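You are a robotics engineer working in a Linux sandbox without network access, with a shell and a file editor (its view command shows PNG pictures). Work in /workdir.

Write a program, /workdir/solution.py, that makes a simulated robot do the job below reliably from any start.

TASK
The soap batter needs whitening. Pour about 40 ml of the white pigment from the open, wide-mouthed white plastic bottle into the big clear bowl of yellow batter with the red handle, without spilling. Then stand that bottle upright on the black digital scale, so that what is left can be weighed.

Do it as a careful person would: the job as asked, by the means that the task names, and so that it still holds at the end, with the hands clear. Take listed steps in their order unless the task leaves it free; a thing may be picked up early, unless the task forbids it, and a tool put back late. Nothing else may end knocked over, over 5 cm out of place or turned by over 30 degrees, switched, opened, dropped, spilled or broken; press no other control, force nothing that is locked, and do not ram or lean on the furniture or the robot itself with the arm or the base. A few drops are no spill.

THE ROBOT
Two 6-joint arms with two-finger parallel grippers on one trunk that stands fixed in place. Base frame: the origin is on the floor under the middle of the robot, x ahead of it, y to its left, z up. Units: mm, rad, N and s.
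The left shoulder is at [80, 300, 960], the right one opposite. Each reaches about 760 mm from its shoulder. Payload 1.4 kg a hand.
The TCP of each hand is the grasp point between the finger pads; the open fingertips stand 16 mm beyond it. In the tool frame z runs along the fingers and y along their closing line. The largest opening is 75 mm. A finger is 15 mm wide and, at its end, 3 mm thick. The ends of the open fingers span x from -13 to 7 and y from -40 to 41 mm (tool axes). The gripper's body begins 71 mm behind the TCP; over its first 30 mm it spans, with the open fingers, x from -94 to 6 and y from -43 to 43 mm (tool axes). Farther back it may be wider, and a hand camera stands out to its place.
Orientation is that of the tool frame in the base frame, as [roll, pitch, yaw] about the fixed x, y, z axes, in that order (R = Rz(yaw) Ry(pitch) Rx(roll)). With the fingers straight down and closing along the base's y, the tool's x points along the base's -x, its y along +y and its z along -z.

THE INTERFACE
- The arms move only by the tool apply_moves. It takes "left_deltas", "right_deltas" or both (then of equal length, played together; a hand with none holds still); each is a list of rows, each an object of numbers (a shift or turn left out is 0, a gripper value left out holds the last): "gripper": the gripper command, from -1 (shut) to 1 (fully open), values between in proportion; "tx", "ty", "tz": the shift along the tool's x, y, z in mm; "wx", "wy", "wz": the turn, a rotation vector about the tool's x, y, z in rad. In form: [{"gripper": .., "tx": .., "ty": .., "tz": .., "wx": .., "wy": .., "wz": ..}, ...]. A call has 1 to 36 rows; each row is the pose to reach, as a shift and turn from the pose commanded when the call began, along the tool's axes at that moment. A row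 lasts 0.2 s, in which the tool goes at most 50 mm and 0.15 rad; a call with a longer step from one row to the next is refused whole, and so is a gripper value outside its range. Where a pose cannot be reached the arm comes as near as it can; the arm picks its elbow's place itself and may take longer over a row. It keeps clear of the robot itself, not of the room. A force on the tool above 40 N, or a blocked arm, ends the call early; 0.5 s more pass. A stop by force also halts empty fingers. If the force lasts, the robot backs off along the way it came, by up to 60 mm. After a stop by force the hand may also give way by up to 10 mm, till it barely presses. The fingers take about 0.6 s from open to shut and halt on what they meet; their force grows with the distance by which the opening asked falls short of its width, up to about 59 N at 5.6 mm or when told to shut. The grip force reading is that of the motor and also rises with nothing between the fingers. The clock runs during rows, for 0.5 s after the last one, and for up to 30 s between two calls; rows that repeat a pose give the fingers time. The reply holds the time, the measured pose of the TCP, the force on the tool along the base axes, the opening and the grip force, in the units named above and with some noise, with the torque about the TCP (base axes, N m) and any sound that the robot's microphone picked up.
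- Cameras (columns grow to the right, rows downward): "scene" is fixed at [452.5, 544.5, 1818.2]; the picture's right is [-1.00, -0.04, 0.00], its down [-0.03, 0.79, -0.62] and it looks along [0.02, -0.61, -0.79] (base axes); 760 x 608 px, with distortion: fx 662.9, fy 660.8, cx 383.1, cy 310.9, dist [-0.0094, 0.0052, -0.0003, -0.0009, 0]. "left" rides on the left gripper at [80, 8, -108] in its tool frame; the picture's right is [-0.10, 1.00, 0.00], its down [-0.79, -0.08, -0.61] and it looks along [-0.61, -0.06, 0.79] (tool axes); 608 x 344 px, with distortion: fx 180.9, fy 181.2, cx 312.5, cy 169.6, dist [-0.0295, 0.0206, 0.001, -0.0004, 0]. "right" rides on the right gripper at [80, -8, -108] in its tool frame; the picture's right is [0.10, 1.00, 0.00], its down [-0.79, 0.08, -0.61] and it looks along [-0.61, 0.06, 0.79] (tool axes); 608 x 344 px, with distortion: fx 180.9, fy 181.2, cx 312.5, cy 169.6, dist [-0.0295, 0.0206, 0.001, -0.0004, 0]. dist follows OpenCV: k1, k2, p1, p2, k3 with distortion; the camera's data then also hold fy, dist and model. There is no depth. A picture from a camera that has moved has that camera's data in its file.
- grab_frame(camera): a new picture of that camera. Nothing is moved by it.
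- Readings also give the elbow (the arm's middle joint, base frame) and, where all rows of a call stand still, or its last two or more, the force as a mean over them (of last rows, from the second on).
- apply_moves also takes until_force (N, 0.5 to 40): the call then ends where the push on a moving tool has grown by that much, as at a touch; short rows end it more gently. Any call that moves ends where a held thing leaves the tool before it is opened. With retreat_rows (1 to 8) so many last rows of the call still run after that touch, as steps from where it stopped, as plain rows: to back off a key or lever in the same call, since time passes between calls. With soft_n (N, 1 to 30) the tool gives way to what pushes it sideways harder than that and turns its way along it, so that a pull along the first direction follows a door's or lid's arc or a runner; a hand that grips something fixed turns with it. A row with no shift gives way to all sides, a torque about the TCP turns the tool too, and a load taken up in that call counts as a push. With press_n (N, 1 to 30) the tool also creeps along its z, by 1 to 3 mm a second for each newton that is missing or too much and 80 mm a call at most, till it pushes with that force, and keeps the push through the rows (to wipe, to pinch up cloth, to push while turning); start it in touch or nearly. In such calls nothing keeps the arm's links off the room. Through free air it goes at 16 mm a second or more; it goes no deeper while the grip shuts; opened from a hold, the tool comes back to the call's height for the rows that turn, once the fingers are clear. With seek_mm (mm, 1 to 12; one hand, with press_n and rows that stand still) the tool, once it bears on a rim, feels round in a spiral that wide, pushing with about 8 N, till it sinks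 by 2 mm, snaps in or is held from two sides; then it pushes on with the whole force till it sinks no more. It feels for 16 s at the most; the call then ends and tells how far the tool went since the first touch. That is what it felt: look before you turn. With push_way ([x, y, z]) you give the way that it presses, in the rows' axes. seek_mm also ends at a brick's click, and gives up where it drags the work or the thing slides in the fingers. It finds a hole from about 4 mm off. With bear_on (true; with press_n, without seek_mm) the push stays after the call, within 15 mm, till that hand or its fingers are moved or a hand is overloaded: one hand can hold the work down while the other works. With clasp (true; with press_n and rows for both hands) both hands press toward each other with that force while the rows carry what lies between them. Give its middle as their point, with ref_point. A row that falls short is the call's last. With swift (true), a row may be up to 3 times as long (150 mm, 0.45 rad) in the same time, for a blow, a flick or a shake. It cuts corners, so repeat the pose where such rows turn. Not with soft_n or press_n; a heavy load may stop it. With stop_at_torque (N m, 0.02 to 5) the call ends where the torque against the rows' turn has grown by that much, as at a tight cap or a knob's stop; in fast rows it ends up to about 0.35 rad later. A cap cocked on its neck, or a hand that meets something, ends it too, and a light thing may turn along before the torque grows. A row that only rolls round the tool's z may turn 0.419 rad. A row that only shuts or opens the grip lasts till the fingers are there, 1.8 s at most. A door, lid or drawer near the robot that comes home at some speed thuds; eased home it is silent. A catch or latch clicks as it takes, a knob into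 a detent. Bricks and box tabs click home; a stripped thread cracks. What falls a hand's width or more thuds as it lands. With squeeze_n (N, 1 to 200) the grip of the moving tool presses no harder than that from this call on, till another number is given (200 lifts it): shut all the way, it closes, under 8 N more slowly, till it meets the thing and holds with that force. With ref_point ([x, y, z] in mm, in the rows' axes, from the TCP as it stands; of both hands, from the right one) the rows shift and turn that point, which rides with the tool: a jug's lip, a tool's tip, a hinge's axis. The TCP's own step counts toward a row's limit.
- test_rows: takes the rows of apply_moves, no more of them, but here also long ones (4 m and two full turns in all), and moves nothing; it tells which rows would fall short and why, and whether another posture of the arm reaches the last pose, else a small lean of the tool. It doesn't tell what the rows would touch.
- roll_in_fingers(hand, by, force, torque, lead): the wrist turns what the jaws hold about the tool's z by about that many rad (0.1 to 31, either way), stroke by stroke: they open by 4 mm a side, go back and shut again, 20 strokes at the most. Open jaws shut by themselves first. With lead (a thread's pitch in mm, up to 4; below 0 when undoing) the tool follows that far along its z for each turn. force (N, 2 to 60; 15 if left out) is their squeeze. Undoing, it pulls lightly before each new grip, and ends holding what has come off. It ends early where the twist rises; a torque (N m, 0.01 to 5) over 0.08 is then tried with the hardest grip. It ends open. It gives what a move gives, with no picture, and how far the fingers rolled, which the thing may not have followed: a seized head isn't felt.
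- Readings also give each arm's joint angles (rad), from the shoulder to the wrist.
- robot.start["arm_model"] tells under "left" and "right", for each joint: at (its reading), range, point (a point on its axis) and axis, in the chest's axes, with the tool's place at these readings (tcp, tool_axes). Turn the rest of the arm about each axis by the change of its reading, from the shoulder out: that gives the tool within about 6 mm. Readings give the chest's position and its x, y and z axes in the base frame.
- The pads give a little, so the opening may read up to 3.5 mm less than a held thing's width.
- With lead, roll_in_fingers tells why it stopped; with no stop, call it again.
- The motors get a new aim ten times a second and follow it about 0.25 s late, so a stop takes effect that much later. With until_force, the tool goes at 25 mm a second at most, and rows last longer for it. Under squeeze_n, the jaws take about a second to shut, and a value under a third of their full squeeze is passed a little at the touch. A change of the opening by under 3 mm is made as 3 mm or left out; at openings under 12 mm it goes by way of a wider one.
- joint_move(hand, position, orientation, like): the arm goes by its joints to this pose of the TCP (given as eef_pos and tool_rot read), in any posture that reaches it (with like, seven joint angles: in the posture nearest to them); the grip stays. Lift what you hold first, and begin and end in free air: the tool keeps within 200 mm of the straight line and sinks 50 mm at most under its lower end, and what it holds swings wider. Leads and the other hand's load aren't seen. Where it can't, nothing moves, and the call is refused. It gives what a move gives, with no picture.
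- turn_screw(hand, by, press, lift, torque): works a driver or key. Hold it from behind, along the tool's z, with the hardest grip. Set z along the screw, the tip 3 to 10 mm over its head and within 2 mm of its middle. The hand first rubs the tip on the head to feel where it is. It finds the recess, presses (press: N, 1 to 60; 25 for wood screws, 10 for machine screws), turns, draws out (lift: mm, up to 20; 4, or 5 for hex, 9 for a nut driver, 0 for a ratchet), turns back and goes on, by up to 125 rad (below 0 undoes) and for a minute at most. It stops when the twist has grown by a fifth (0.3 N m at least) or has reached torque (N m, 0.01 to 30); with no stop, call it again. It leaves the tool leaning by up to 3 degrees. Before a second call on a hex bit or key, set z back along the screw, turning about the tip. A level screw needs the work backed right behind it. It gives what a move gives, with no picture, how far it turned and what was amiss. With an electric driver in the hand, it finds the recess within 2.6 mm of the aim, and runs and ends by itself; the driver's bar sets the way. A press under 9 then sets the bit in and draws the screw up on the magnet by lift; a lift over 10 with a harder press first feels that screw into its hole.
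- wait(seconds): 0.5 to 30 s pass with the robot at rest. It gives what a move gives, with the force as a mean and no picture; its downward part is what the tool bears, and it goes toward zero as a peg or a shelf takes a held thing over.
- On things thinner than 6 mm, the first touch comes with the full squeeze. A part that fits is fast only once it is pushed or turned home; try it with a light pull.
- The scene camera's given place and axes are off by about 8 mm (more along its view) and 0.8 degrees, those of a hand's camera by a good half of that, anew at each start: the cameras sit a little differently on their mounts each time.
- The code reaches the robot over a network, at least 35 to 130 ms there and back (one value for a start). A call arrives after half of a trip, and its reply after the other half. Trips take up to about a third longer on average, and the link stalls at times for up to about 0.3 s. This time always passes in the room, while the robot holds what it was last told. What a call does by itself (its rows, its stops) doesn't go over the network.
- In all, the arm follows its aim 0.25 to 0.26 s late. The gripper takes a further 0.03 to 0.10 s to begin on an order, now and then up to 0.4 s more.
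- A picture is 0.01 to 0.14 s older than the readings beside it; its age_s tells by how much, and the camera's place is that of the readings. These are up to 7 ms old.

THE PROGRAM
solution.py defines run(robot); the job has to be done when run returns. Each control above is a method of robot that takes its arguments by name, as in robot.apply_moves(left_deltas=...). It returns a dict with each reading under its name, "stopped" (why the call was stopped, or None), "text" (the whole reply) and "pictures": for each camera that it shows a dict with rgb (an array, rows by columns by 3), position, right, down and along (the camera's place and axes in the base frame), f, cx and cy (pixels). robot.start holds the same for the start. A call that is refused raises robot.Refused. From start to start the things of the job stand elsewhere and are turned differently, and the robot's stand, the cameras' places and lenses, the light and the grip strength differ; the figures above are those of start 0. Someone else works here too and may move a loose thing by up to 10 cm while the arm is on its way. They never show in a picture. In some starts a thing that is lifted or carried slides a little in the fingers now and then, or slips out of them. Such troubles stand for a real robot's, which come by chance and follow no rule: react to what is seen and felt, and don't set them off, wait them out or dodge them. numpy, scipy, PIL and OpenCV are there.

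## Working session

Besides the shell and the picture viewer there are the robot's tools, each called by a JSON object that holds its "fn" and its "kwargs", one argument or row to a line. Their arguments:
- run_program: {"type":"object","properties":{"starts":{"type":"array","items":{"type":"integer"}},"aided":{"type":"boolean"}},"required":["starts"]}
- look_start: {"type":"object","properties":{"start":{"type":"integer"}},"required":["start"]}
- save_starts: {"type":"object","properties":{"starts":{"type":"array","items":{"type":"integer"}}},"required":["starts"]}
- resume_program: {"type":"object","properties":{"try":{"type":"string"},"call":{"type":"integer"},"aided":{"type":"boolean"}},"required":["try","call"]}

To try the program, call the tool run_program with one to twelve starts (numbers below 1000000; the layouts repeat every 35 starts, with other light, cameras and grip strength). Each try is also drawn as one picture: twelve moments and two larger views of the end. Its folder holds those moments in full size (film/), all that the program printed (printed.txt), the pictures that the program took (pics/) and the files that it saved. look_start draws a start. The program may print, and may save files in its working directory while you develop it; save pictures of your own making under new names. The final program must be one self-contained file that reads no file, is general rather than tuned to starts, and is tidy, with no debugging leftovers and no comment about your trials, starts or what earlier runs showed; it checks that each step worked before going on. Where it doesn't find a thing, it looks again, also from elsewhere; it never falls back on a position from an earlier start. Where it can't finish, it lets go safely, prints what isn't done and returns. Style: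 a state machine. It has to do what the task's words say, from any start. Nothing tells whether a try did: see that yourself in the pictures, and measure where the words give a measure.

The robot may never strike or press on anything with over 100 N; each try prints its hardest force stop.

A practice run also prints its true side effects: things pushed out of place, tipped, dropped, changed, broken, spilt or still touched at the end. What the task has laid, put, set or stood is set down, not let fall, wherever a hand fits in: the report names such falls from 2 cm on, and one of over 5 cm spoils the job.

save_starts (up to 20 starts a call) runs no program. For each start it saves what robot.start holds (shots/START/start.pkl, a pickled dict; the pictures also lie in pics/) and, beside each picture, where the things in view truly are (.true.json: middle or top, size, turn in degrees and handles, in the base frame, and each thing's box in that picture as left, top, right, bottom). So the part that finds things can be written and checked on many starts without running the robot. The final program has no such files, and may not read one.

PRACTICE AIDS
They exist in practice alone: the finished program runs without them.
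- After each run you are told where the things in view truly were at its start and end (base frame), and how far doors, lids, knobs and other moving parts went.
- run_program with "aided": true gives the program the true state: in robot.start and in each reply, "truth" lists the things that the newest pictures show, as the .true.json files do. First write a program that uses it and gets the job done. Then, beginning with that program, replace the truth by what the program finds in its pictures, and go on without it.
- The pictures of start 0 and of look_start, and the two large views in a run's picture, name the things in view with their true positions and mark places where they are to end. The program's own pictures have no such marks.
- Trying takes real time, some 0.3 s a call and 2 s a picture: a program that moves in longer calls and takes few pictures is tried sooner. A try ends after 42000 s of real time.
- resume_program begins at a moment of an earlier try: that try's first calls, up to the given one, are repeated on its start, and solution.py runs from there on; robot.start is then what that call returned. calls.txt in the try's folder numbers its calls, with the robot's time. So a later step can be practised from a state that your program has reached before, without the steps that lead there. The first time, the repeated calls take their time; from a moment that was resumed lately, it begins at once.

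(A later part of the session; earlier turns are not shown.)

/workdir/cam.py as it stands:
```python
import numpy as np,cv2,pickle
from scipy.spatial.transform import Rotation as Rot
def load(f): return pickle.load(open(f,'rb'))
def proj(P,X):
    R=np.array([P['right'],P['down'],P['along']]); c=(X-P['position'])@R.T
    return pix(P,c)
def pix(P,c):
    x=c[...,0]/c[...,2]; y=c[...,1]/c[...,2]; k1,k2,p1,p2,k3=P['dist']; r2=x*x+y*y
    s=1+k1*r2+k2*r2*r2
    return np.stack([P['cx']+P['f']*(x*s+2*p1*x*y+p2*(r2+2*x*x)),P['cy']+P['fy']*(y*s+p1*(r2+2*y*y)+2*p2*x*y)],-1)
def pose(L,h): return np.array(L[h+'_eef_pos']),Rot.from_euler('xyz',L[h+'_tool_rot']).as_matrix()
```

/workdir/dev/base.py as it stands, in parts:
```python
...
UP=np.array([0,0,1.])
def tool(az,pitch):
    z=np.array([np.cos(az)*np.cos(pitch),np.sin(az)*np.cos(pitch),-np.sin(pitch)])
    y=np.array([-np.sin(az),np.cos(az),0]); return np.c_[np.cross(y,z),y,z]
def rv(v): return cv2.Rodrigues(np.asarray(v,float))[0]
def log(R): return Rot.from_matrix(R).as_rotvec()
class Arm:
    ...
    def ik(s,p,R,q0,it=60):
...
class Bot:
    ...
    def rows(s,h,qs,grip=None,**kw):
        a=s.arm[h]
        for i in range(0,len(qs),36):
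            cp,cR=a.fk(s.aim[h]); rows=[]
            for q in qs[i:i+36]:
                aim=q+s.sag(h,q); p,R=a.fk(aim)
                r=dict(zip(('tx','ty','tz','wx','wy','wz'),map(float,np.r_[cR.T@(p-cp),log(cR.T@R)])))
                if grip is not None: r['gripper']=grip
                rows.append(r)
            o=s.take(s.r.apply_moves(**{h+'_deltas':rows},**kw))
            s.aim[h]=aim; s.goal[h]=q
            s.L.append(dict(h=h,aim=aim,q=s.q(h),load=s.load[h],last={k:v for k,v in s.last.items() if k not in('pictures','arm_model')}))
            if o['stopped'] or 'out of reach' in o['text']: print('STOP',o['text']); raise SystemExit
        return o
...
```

View /workdir/pics/m.png

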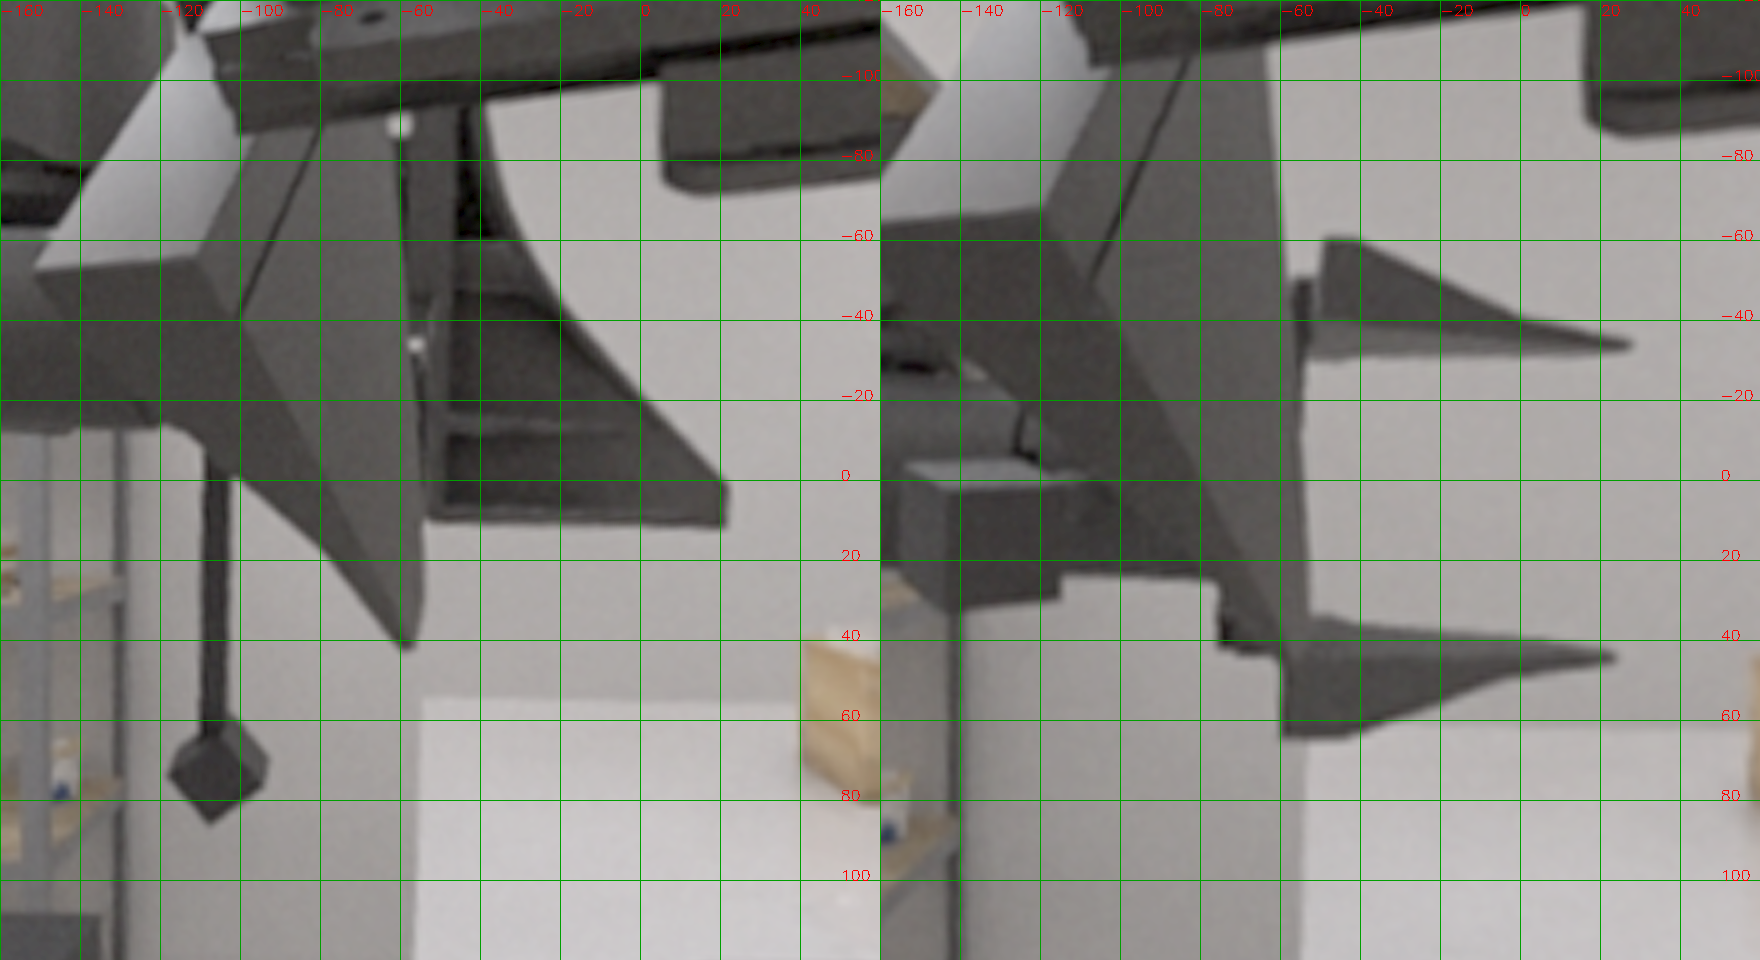

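```bash
cd /workdir; cat > t2.py <<'E'
exec(open('dev/base.py').read())
s=pickle.load(open('shots/0/start.pkl','rb'))
a=Arm(s['arm_model']['right'],np.array([0,0,960.]))
def pose(lip,psi,phi,th,al=np.radians(20),u=60,dep=5):
    R0=tool(psi-phi,al); d=np.array([np.cos(psi-phi),np.sin(psi-phi),0]); m=np.array([np.cos(psi),np.sin(psi),0])
    Rt=rv(np.cross(UP,m)*th)
    return lip-Rt@(u*UP-dep*d+26*m),Rt@R0
for z in (1080,1110):
 for phi in (0,30,45,55,65,90):
  out=[]
  for psi in range(-30,121,15):
    best=None;q=np.array([0,0.5,1.2,0.3,1.57,0])
    for r in range(480,800,10):
        q2,e=a.ik(*pose(np.array([60+r,-300,z]),np.radians(psi),np.radians(phi),np.radians(70)),q)
        if e<1 and q2[2]>0.4: best=r;q=q2
    out.append(best)
  print(z,phi,out)
import glob
for i in range(20):
    t={x['name']:x for x in json.load(open(f'shots/{i}/pics/000_scene.true.json'))['things']}
    B=np.array(t['titanium dioxide bottle']['centre'][:2]);w=t['batter bowl'];y=np.radians(w['yaw']);C=np.array(w['centre'][:2])+13*np.array([np.cos(y),np.sin(y)]);S=np.array(t['digital scale pan']['top'][:2])
    print(i,[[int(np.linalg.norm(P-[60,s])) for P in (B,C,S)] for s in (300,-300)],int(np.linalg.norm(B-C)))
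E
python3 t2.py
```

```text
1080 0 [None, None, None, None, None, None, None, None, None, None, None]
1080 30 [None, None, None, None, None, None, 490, 510, 510, 500, 480]
1080 45 [None, None, None, None, None, 520, 550, 570, 580, 570, 550]
1080 55 [None, None, None, None, None, 540, 580, 610, 620, 610, 600]
1080 65 [None, None, None, None, None, 570, 610, 640, 650, 650, 640]
1080 90 [None, None, None, None, None, 630, 670, 700, 710, 710, 710]
1110 0 [None, None, None, None, None, None, None, None, None, None, None]
1110 30 [None, None, None, None, None, None, None, None, 480, None, None]
1110 45 [None, None, None, None, None, 480, 530, 550, 550, 550, 530]
1110 55 [None, None, None, None, None, 520, 560, 590, 600, 590, 570]
1110 65 [None, None, None, None, None, 540, 590, 620, 640, 630, 620]
1110 90 [None, None, None, None, None, 610, 660, 680, 700, 700, 690]
0 [[614, 660, 570], [654, 505, 736]] 207
1 [[579, 699, 535], [569, 469, 665]] 215
2 [[488, 735, 521], [529, 532, 698]] 275
3 [[747, 878, 599], [659, 654, 675]] 184
4 [[608, 806, 553], [545, 537, 634]] 245
5 [[622, 787, 583], [612, 595, 704]] 216
6 [[563, 688, 558], [696, 586, 804]] 249
7 [[705, 747, 570], [721, 550, 736]] 254
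8 [[608, 819, 553], [545, 543, 634]] 258
9 [[599, 801, 570], [638, 661, 736]] 236
10 [[579, 677, 535], [569, 466, 665]] 193
11 [[608, 779, 553], [545, 479, 634]] 254
12 [[622, 784, 583], [612, 587, 704]] 219
13 [[489, 762, 535], [480, 552, 665]] 277
14 [[648, 845, 599], [590, 617, 675]] 231
15 [[622, 803, 583], [612, 592, 704]] 241
16 [[533, 746, 512], [626, 568, 734]] 293
17 [[490, 753, 521], [529, 565, 698]] 279
18 [[533, 714, 512], [626, 619, 734]] 219
19 [[579, 744, 535], [569, 560, 665]] 199
```

```bash
cd /workdir
python3 - <<'E'
from cam import *
acc={}
for h in('left','right'):
  for mode in (0,1,2):
    A=[]
    for i in range(20):
        s=load(f'shots/{i}/start.pkl'); p,R=pose(s,h); P=s['pictures'][h]
        if mode==0:
            y,z=np.meshgrid(np.arange(-80,80,0.25),np.arange(-90,30,0.25)); X=np.stack([0*y+6,y,z],-1)
        else:
            x,z=np.meshgrid(np.arange(-60,20,0.25),np.arange(-90,30,0.25)); X=np.stack([x,0*x+(37.5 if mode==1 else -37.5),z],-1)
        uv=proj(P,p+X@R.T).astype(np.float32)
        g=cv2.remap(P['rgb'][:,:,::-1].copy(),uv[...,0],uv[...,1],cv2.INTER_CUBIC)
        A.append(g)
    im=np.median(A,0); im=(255*(im/255.)**0.6).astype(np.uint8)
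    o=80 if mode==0 else 60
    for a in range(-80,80,10): cv2.line(im,((a+o)*4,0),((a+o)*4,959),(0,130,0),1); cv2.putText(im,str(a),((a+o)*4,15),0,0.4,(0,0,255))
    for a in range(-80,30,10): cv2.line(im,(0,(a+90)*4),(879,(a+90)*4),(0,130,0),1); cv2.putText(im,str(a),(0,(a+90)*4),0,0.4,(0,0,255))
    acc[h,mode]=im
cv2.imwrite('pics/m.png',np.vstack([np.hstack([acc[h,m] for m in range(3)]) for h in ('left','right')]))
E
```

```text
(no output)
```

View /workdir/pics/m.png

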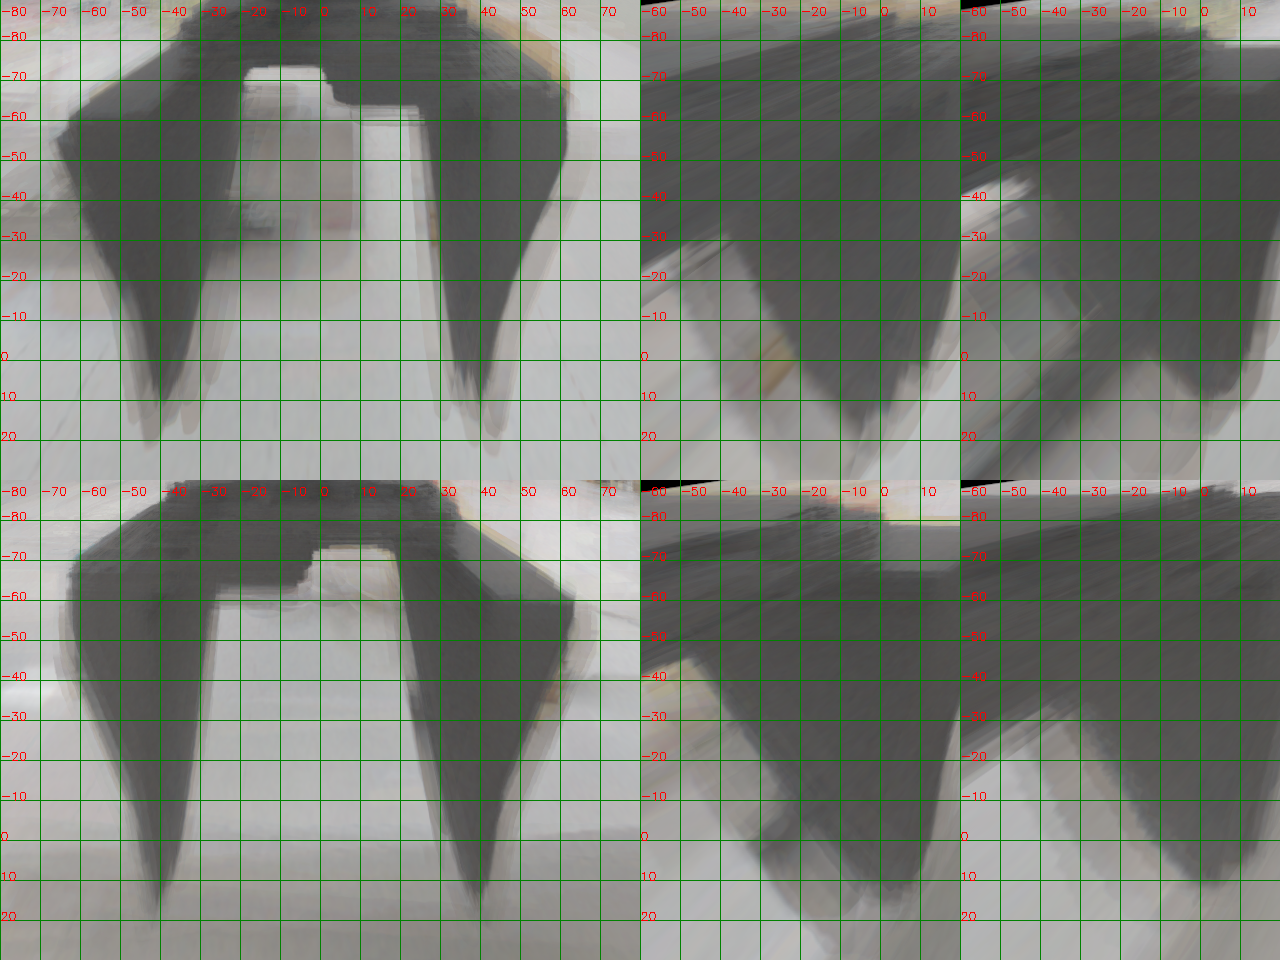

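```bash
cd /workdir; cat > calfing.py <<'E'
from cam import *
import glob
from scipy.optimize import least_squares
from scipy.ndimage import map_coordinates
np.set_printoptions(precision=2,suppress=True,linewidth=200)
for f in sorted(glob.glob('runs/007_start0/[cd]*[0-9].pkl'))[::3]:
    d=load(f);p,R=pose(d['last'],'left');P=d['P'];print(R.T@(P['position']-p),(R.T@P['along'])*100,(R.T@P['right'])*100)
def model(m,sg):
    segs=[]
    for s in (1,-1):
        o=[np.array([6,s*m[0],13]),np.array([6,s*m[1],-12]),np.array([6,s*m[2],-42])]
        i=[np.array([m[3],s*37.5,10]),np.array([m[4],s*37.5,-6]),np.array([m[5],s*37.5,-20])]
        segs+=[(o[0],o[1],[0,s,0],8),(o[1],o[2],[0,s,0],8),(i[0],i[1],[0,-s,0],6),(i[1],i[2],[0,-s,0],5)]
        segs+=[(np.array([6,s*38.3,m[6]]),np.array([6,s*39.3,m[6]]),[0,0,1],2)]
    segs+=[(np.array([m[7],sg*8,m[8]]),np.array([m[7],sg*20,m[8]]),[0,0,1],6)]
    X=[];T=[];N=[]
    for a,b,n,k in segs:
        for u in (np.arange(k)+.5)/k: X.append(a+(b-a)*u);T.append((b-a)/np.linalg.norm(b-a));N.append(n)
    return np.array(X),np.array(T),np.array(N,float)
D=[]
for h,sg in (('left',1),('right',-1)):
    for i in range(20):
        s=load(f'shots/{i}/start.pkl'); p,R=pose(s,h); P=s['pictures'][h]
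        g=cv2.GaussianBlur(np.log(P['rgb'].astype(np.float32).mean(2)+10),(0,0),0.8)
        D.append(dict(P=P,g=g,sg=sg,A=np.array([P['right'],P['down'],P['along']])@R,c=np.array([80,8*sg,-108.]),o=np.zeros(6)))
def pr(d,o,X): return pix(d['P'],(X-d['c']-o[:3])@(d['A']@Rot.from_rotvec(o[3:]/100).as_matrix()).T)
def geom(d,o,m):
    X,T,N=model(m,d['sg']); u=pr(d,o,X); t=pr(d,o,X+T)-u; n=np.c_[-t[:,1],t[:,0]]; n/=np.linalg.norm(n,axis=1)[:,None]
    n*=np.sign((n*(pr(d,o,X+N)-u)).sum(1))[:,None]; return X,u,n
def samp(g,u): return map_coordinates(g,[u[...,1],u[...,0]],order=1,mode='nearest')
m=np.array([41,46.5,60,-10,-26,-42,16,-5,-57.])
for d in D:
    X,u,n=geom(d,d['o'],m)
    G=np.stack(np.meshgrid(*[np.arange(-12,12.1,1.5)]*3),-1).reshape(-1,1,3)
    U=pix(d['P'],(X-d['c']-G)@d['A'].T)
    sc=np.clip(samp(d['g'],U+2*n)-samp(d['g'],U-2*n),-.6,.6).mean(1)
    d['o'][:3]=G[sc.argmax(),0]
for it in range(5):
    for d in D:
        X,u,n=geom(d,d['o'],m); k=np.arange(-4,4.01,0.1)[:,None,None]
        r=samp(d['g'],u+(k+.5)*n)-samp(d['g'],u+(k-.5)*n)
        r=np.exp(samp(d['g'],u+(k+.5)*n))-np.exp(samp(d['g'],u+(k-.5)*n))
        d['e']=u+k[r.argmax(0),0]*n; d['n']=n; d['w']=(r.max(0)>8)*1.
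    def res(x):
        m=x[:9]; R=[(m[7]+5)/10]
        for j,d in enumerate(D):
            o=x[9+6*j:15+6*j]; X=model(m,d['sg'])[0]
            R+=[((pr(d,o,X)-d['e'])*d['n']).sum(1)*d['w']/0.4,o[:3]/4,o[3:]/0.6]
        return np.hstack(R)
    from scipy.sparse import lil_matrix
    n=len(X)+6; S=lil_matrix((1+n*len(D),9+6*len(D))); S[:,:9]=1
    for j in range(len(D)): S[1+n*j:1+n*j+n,9+6*j:15+6*j]=1
    r=least_squares(res,np.r_[m,np.hstack([d['o'] for d in D])],jac_sparsity=S,loss='soft_l1',max_nfev=15,x_scale='jac')
    m=r.x[:9]
    for j,d in enumerate(D): d['o']=r.x[9+6*j:15+6*j]
    print(m,np.median(np.abs(r.fun))*0.4)
O=np.array([d['o'] for d in D]); print(O[:20].mean(0),O[20:].mean(0),O.std(0),np.abs(O).max(0)); print(O[0])
ims=[]
for d in D[:3]+D[20:23]:
    im=cv2.resize(d['P']['rgb'][:,:,::-1],None,fx=2,fy=2,interpolation=cv2.INTER_CUBIC)
    for u in geom(d,d['o'],m)[1]: cv2.circle(im,tuple(np.round((u*2+.5)*8).astype(int)),8,(0,0,255),-1,cv2.LINE_AA,3)
    ims.append(im[260:600,300:900])
cv2.imwrite('pics/m.png',np.vstack([np.hstack(ims[:3]),np.hstack(ims[3:])]))
E
time python3 calfing.py
```

```text
[  78.75    7.57 -108.13] [-60.98  -5.93  79.04] [-9.65 99.53  0.02]
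[  78.83    7.65 -108.3 ] [-61.02  -5.92  79.01] [-9.52 99.55  0.12]
[  78.89    7.56 -107.9 ] [-61.01  -6.    79.01] [-9.63 99.54  0.12]
[  79.      7.8  -108.25] [-61.02  -6.09  79.  ] [-9.65 99.53  0.22]
[ 40.79  45.59  58.28 -11.25 -22.31 -28.61  15.94  -2.35 -57.97] 0.16149271083568717
[ 40.29  44.83  57.34 -11.74 -23.76 -31.93  14.66   8.21 -64.72] 0.136427112470167
[ 40.29  44.72  57.23 -11.36 -23.66 -31.99  14.39   7.26 -64.47] 0.1370951129733814
[ 40.4   44.85  57.33 -11.03 -23.24 -31.77  14.5    7.03 -64.41] 0.14063769594963
[ 40.42  44.86  57.34 -10.89 -23.1  -31.67  14.47   6.83 -64.35] 0.12438861460788249
[-1.58  1.19  0.85  0.16 -0.08 -0.9 ] [-1.53  0.64  0.57  0.21  0.09 -0.  ] [3.54 3.88 4.38 0.33 0.45 1.53] [ 7.83 13.77 12.56  0.84  0.97  7.42]
[-2.59  3.61 10.09  0.16  0.59  0.56]
real	0m20.770s
user	0m20.657s
sys	0m0.230s
```

View /workdir/pics/m.png

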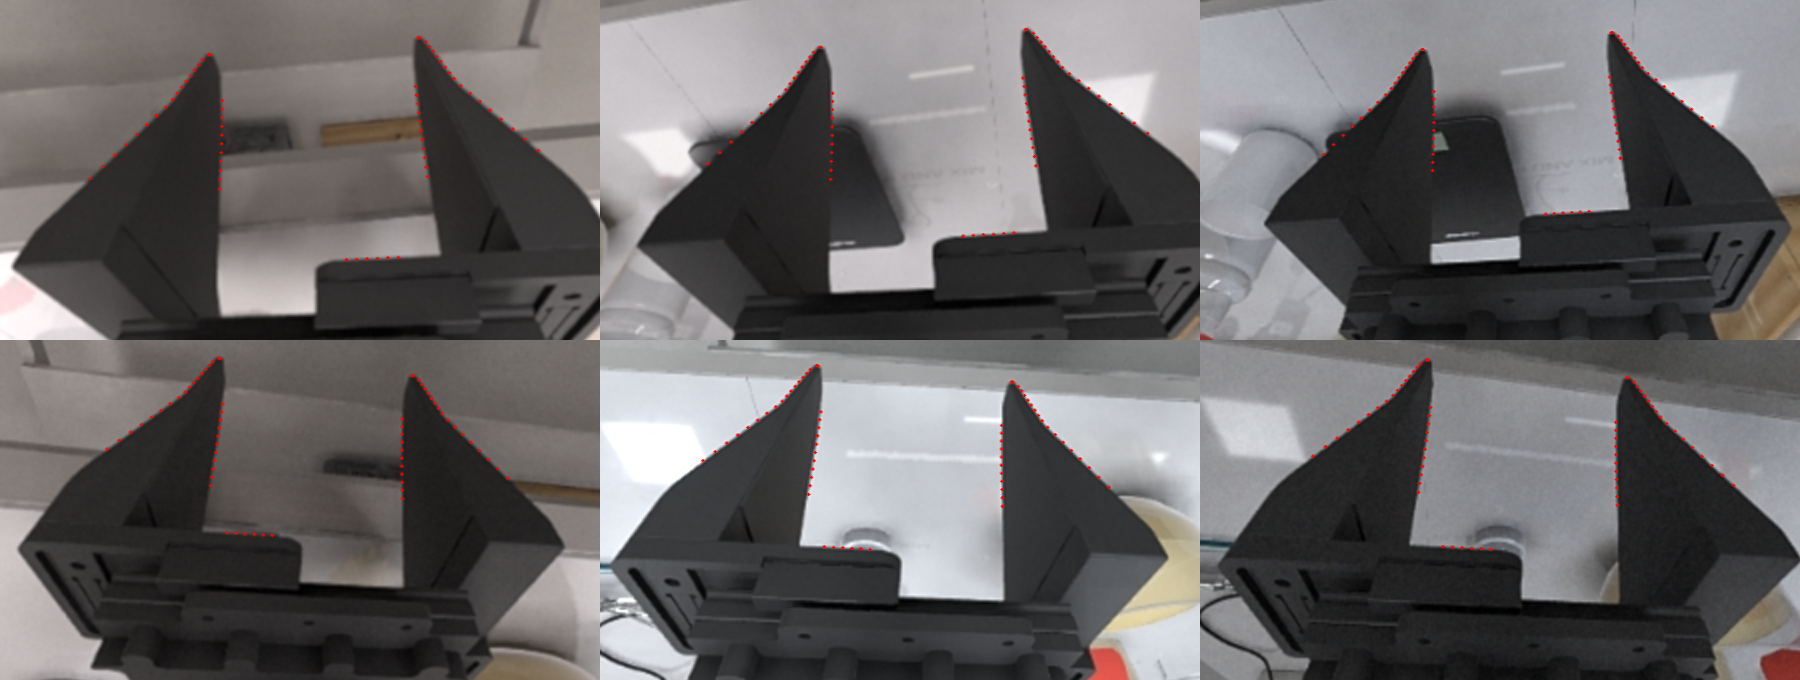

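```bash
cd /workdir; ls -la . dev runs; cat dev/base.py
```

```text
.:
total 80
drwxr-xr-x  7 agent agent 4096 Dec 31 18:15 .
drwxr-xr-x 22 root  root  4096 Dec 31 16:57 ..
-rw-r--r--  1 agent agent 3514 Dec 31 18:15 calfing.py
-rw-r--r--  1 agent agent  572 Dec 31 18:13 cam.py
-rw-r--r--  1 agent agent  648 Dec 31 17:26 crops.py
drwxr-xr-x  2 agent agent 4096 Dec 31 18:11 dev
-rw-r--r--  1 agent agent  599 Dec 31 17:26 dump.py
-rw-r--r--  1 agent agent  574 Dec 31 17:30 dump2.py
-rw-r--r--  1 agent agent 1986 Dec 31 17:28 kin.py
-rw-r--r--  1 agent agent  800 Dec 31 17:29 mont.py
drwxr-xr-x  2 agent agent 4096 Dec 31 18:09 pics
drwxr-xr-x  9 agent agent 4096 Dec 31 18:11 runs
drwxr-xr-x 22 agent agent 4096 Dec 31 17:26 shots
-rw-r--r--  1 agent agent 6080 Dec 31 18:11 solution.py
drwxr-xr-x  3 agent agent 4096 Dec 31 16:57 start0
-rw-r--r--  1 agent agent  508 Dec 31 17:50 t1.py
-rw-r--r--  1 agent agent 1173 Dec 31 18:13 t2.py
-rw-r--r--  1 agent agent  533 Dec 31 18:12 zoom.py

dev:
total 40
drwxr-xr-x 2 agent agent 4096 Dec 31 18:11 .
drwxr-xr-x 7 agent agent 4096 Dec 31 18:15 ..
-rw-r--r-- 1 agent agent 4992 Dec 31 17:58 base.py
-rw-r--r-- 1 agent agent  929 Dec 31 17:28 e1.py
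-rw-r--r-- 1 agent agent 1317 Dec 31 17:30 e2.py
-rw-r--r-- 1 agent agent 1604 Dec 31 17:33 e3.py
-rw-r--r-- 1 agent agent 2682 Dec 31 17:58 e4.py
-rw-r--r-- 1 agent agent 1036 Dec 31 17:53 e5.py
-rw-r--r-- 1 agent agent 1088 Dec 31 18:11 e6.py

runs:
total 36
drwxr-xr-x 9 agent agent 4096 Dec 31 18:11 .
drwxr-xr-x 7 agent agent 4096 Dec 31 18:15 ..
drwxr-xr-x 4 agent agent 4096 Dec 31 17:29 002_start0
drwxr-xr-x 4 agent agent 4096 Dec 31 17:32 003_start0
drwxr-xr-x 4 agent agent 4096 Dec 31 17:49 004_start0
drwxr-xr-x 4 agent agent 4096 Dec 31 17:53 005_start0
drwxr-xr-x 4 agent agent 4096 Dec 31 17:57 006_start0
drwxr-xr-x 4 agent agent 4096 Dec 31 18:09 007_start0
drwxr-xr-x 4 agent agent 4096 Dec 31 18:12 008_start0
import numpy as np, cv2, pickle, json
from scipy.spatial.transform import Rotation as Rot
np.set_printoptions(precision=3,suppress=True,linewidth=200)
UP=np.array([0,0,1.])
def tool(az,pitch):
    z=np.array([np.cos(az)*np.cos(pitch),np.sin(az)*np.cos(pitch),-np.sin(pitch)])
    y=np.array([-np.sin(az),np.cos(az),0]); return np.c_[np.cross(y,z),y,z]
def rv(v): return cv2.Rodrigues(np.asarray(v,float))[0]
def log(R): return Rot.from_matrix(R).as_rotvec()
class Arm:
    def __init__(s, m, chest):
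        idx=[i for i,r in enumerate(m['range']) if r[1]>r[0]]
        s.idx=idx
        s.at=np.array(m['at'])[idx]; s.rng=np.array(m['range'])[idx]
        s.pt=np.array(m['point'])[idx]+chest; ax=np.array(m['axis'])[idx]; s.ax=ax/np.linalg.norm(ax,axis=1)[:,None]
        s.tcp=np.array(m['tcp'])+chest; s.R0=Rot.from_matrix(np.array(m['tool_axes']).T).as_matrix()
    def fk(s,q,full=False):
        R=np.eye(3); t=np.zeros(3); P=[];A=[]
        for i in range(6):
            P.append(R@s.pt[i]+t);A.append(R@s.ax[i])
            Ri=rv(s.ax[i]*(q[i]-s.at[i]))
            t=t+R@(s.pt[i]-Ri@s.pt[i]); R=R@Ri
        p=R@s.tcp+t; Rt=R@s.R0
        return (p,Rt,np.array(P),np.array(A)) if full else (p,Rt)
    def ik(s,p,R,q0,it=60):
        q=np.array(q0,float); lo=s.rng[:,0]+0.05; hi=s.rng[:,1]-0.05; lo[2]=0.25
        for k in range(it):
            pp,RR,P,A=s.fk(q,True)
            e=np.r_[p-pp,200*log(R@RR.T)]
            if np.linalg.norm(e)<0.01: break
            J=np.vstack([np.cross(A,pp-P).T,200*A.T])
            dq=np.linalg.solve(J.T@J+25*np.eye(6),J.T@e)
            dq*=min(1,0.4/np.abs(dq).max())
            q=np.clip(q+dq,lo,hi)
        return q,np.linalg.norm(e)
K=np.array([80,80,80,10,10,10.])
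class Bot:
    def __init__(s,robot,model=None):
        s.r=robot; s.last=robot.start; s.truth={}; s.L=[]
        s.take(robot.start)
        m=model or robot.start['arm_model']
        s.arm={h:Arm(m[h],np.array([0,0,960.])) for h in('left','right')}
        s.aim={h:s.q(h) for h in s.arm}; s.goal={h:s.q(h) for h in s.arm}
        s.load={h:0. for h in s.arm}; s.com={h:np.zeros(3) for h in s.arm}
    def take(s,o):
        s.last={**s.last,**o}
        for t in o.get('truth') or []: s.truth[t['name']]=t
        return o
    def pose(s,h):
        return np.array(s.last[h+'_eef_pos'],float),Rot.from_euler('xyz',s.last[h+'_tool_rot']).as_matrix()
    def q(s,h):
        a=s.arm[h]; q0=np.array(s.last[h+'_joint angles'])[a.idx]
        q,e=a.ik(*s.pose(h),q0); return q if e<0.5 else q0
    def sag(s,h,q):
        p,R,P,A=s.arm[h].fk(q,True)
        return np.cross(A,p+R@s.com[h]-P)[:,2]*s.load[h]/1000/K
    def show(s,h,tag):
        p,R=s.pose(h); cp,cR=s.arm[h].fk(s.goal[h])
        print(f"{tag} t={s.last['time_s']:.1f} p={p} dp={np.round(p-cp,1)} dR={np.round(np.degrees(log(R@cR.T)),1)} dq={np.round(1000*(s.aim[h]-s.q(h)),1)} op={s.last[h+'_opening']} ff={s.last[h+'_finger_force']} {s.last['stopped'] or ''}"+s.inhand(h))
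    def inhand(s,h):
        t=s.truth.get('titanium dioxide bottle')
        if not t: return ''
        p,R=s.pose(h); return f" in={np.round(R.T@(np.array(t['centre'])-p))} tilt={t['tilt']}"
    def rows(s,h,qs,grip=None,**kw):
        a=s.arm[h]
        for i in range(0,len(qs),36):
            cp,cR=a.fk(s.aim[h]); rows=[]
            for q in qs[i:i+36]:
                aim=q+s.sag(h,q); p,R=a.fk(aim)
                r=dict(zip(('tx','ty','tz','wx','wy','wz'),map(float,np.r_[cR.T@(p-cp),log(cR.T@R)])))
                if grip is not None: r['gripper']=grip
                rows.append(r)
            o=s.take(s.r.apply_moves(**{h+'_deltas':rows},**kw))
            s.aim[h]=aim; s.goal[h]=q
            s.L.append(dict(h=h,aim=aim,q=s.q(h),load=s.load[h],last={k:v for k,v in s.last.items() if k not in('pictures','arm_model')}))
            if o['stopped'] or 'out of reach' in o['text']: print('STOP',o['text']); raise SystemExit
        return o
    def goq(s,h,q,v=30,w=0.1,grip=None,hold=0,**kw):
        a=s.arm[h]; q0=s.goal[h]; p0,R0=a.fk(q0); p,R=a.fk(q)
        n=max(1,int(np.ceil(1.5*max(np.linalg.norm(p-p0)/v,np.linalg.norm(log(R@R0.T))/w,np.abs(q-q0).max()/0.25))))
        u=np.arange(1,n+1)/n; u=u*u*(3-2*u)
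        return s.rows(h,[q0+(q-q0)*x for x in u]+[q]*hold,grip,**kw)
    def go(s,h,p,R,v=30,w=0.1,grip=None,hold=0,**kw):
        a=s.arm[h]; q=s.goal[h]; cp,cR=a.fk(q); p=np.array(p,float); d=log(R@cR.T)
        n=max(1,int(np.ceil(1.5*max(np.linalg.norm(p-cp)/v,np.linalg.norm(d)/w))))
        u=np.arange(1,n+1)/n; u=u*u*(3-2*u); qs=[]
        for x in u:
            q,e=a.ik(cp+(p-cp)*x,rv(d*x)@cR,q); qs.append(q)
        if e>1: print('UNREACHABLE',p,e,q); raise SystemExit
        return s.rows(h,qs+[q]*hold,grip,**kw)
    def pic(s,c,tag=None):
        o=s.take(s.r.grab_frame(camera=c)); P=o['pictures'][c]
        if tag:
            pickle.dump(dict(P=P,last={k:v for k,v in s.last.items() if k not in('pictures',)},truth=s.truth),open(f'{tag}.pkl','wb'))
        return P
```

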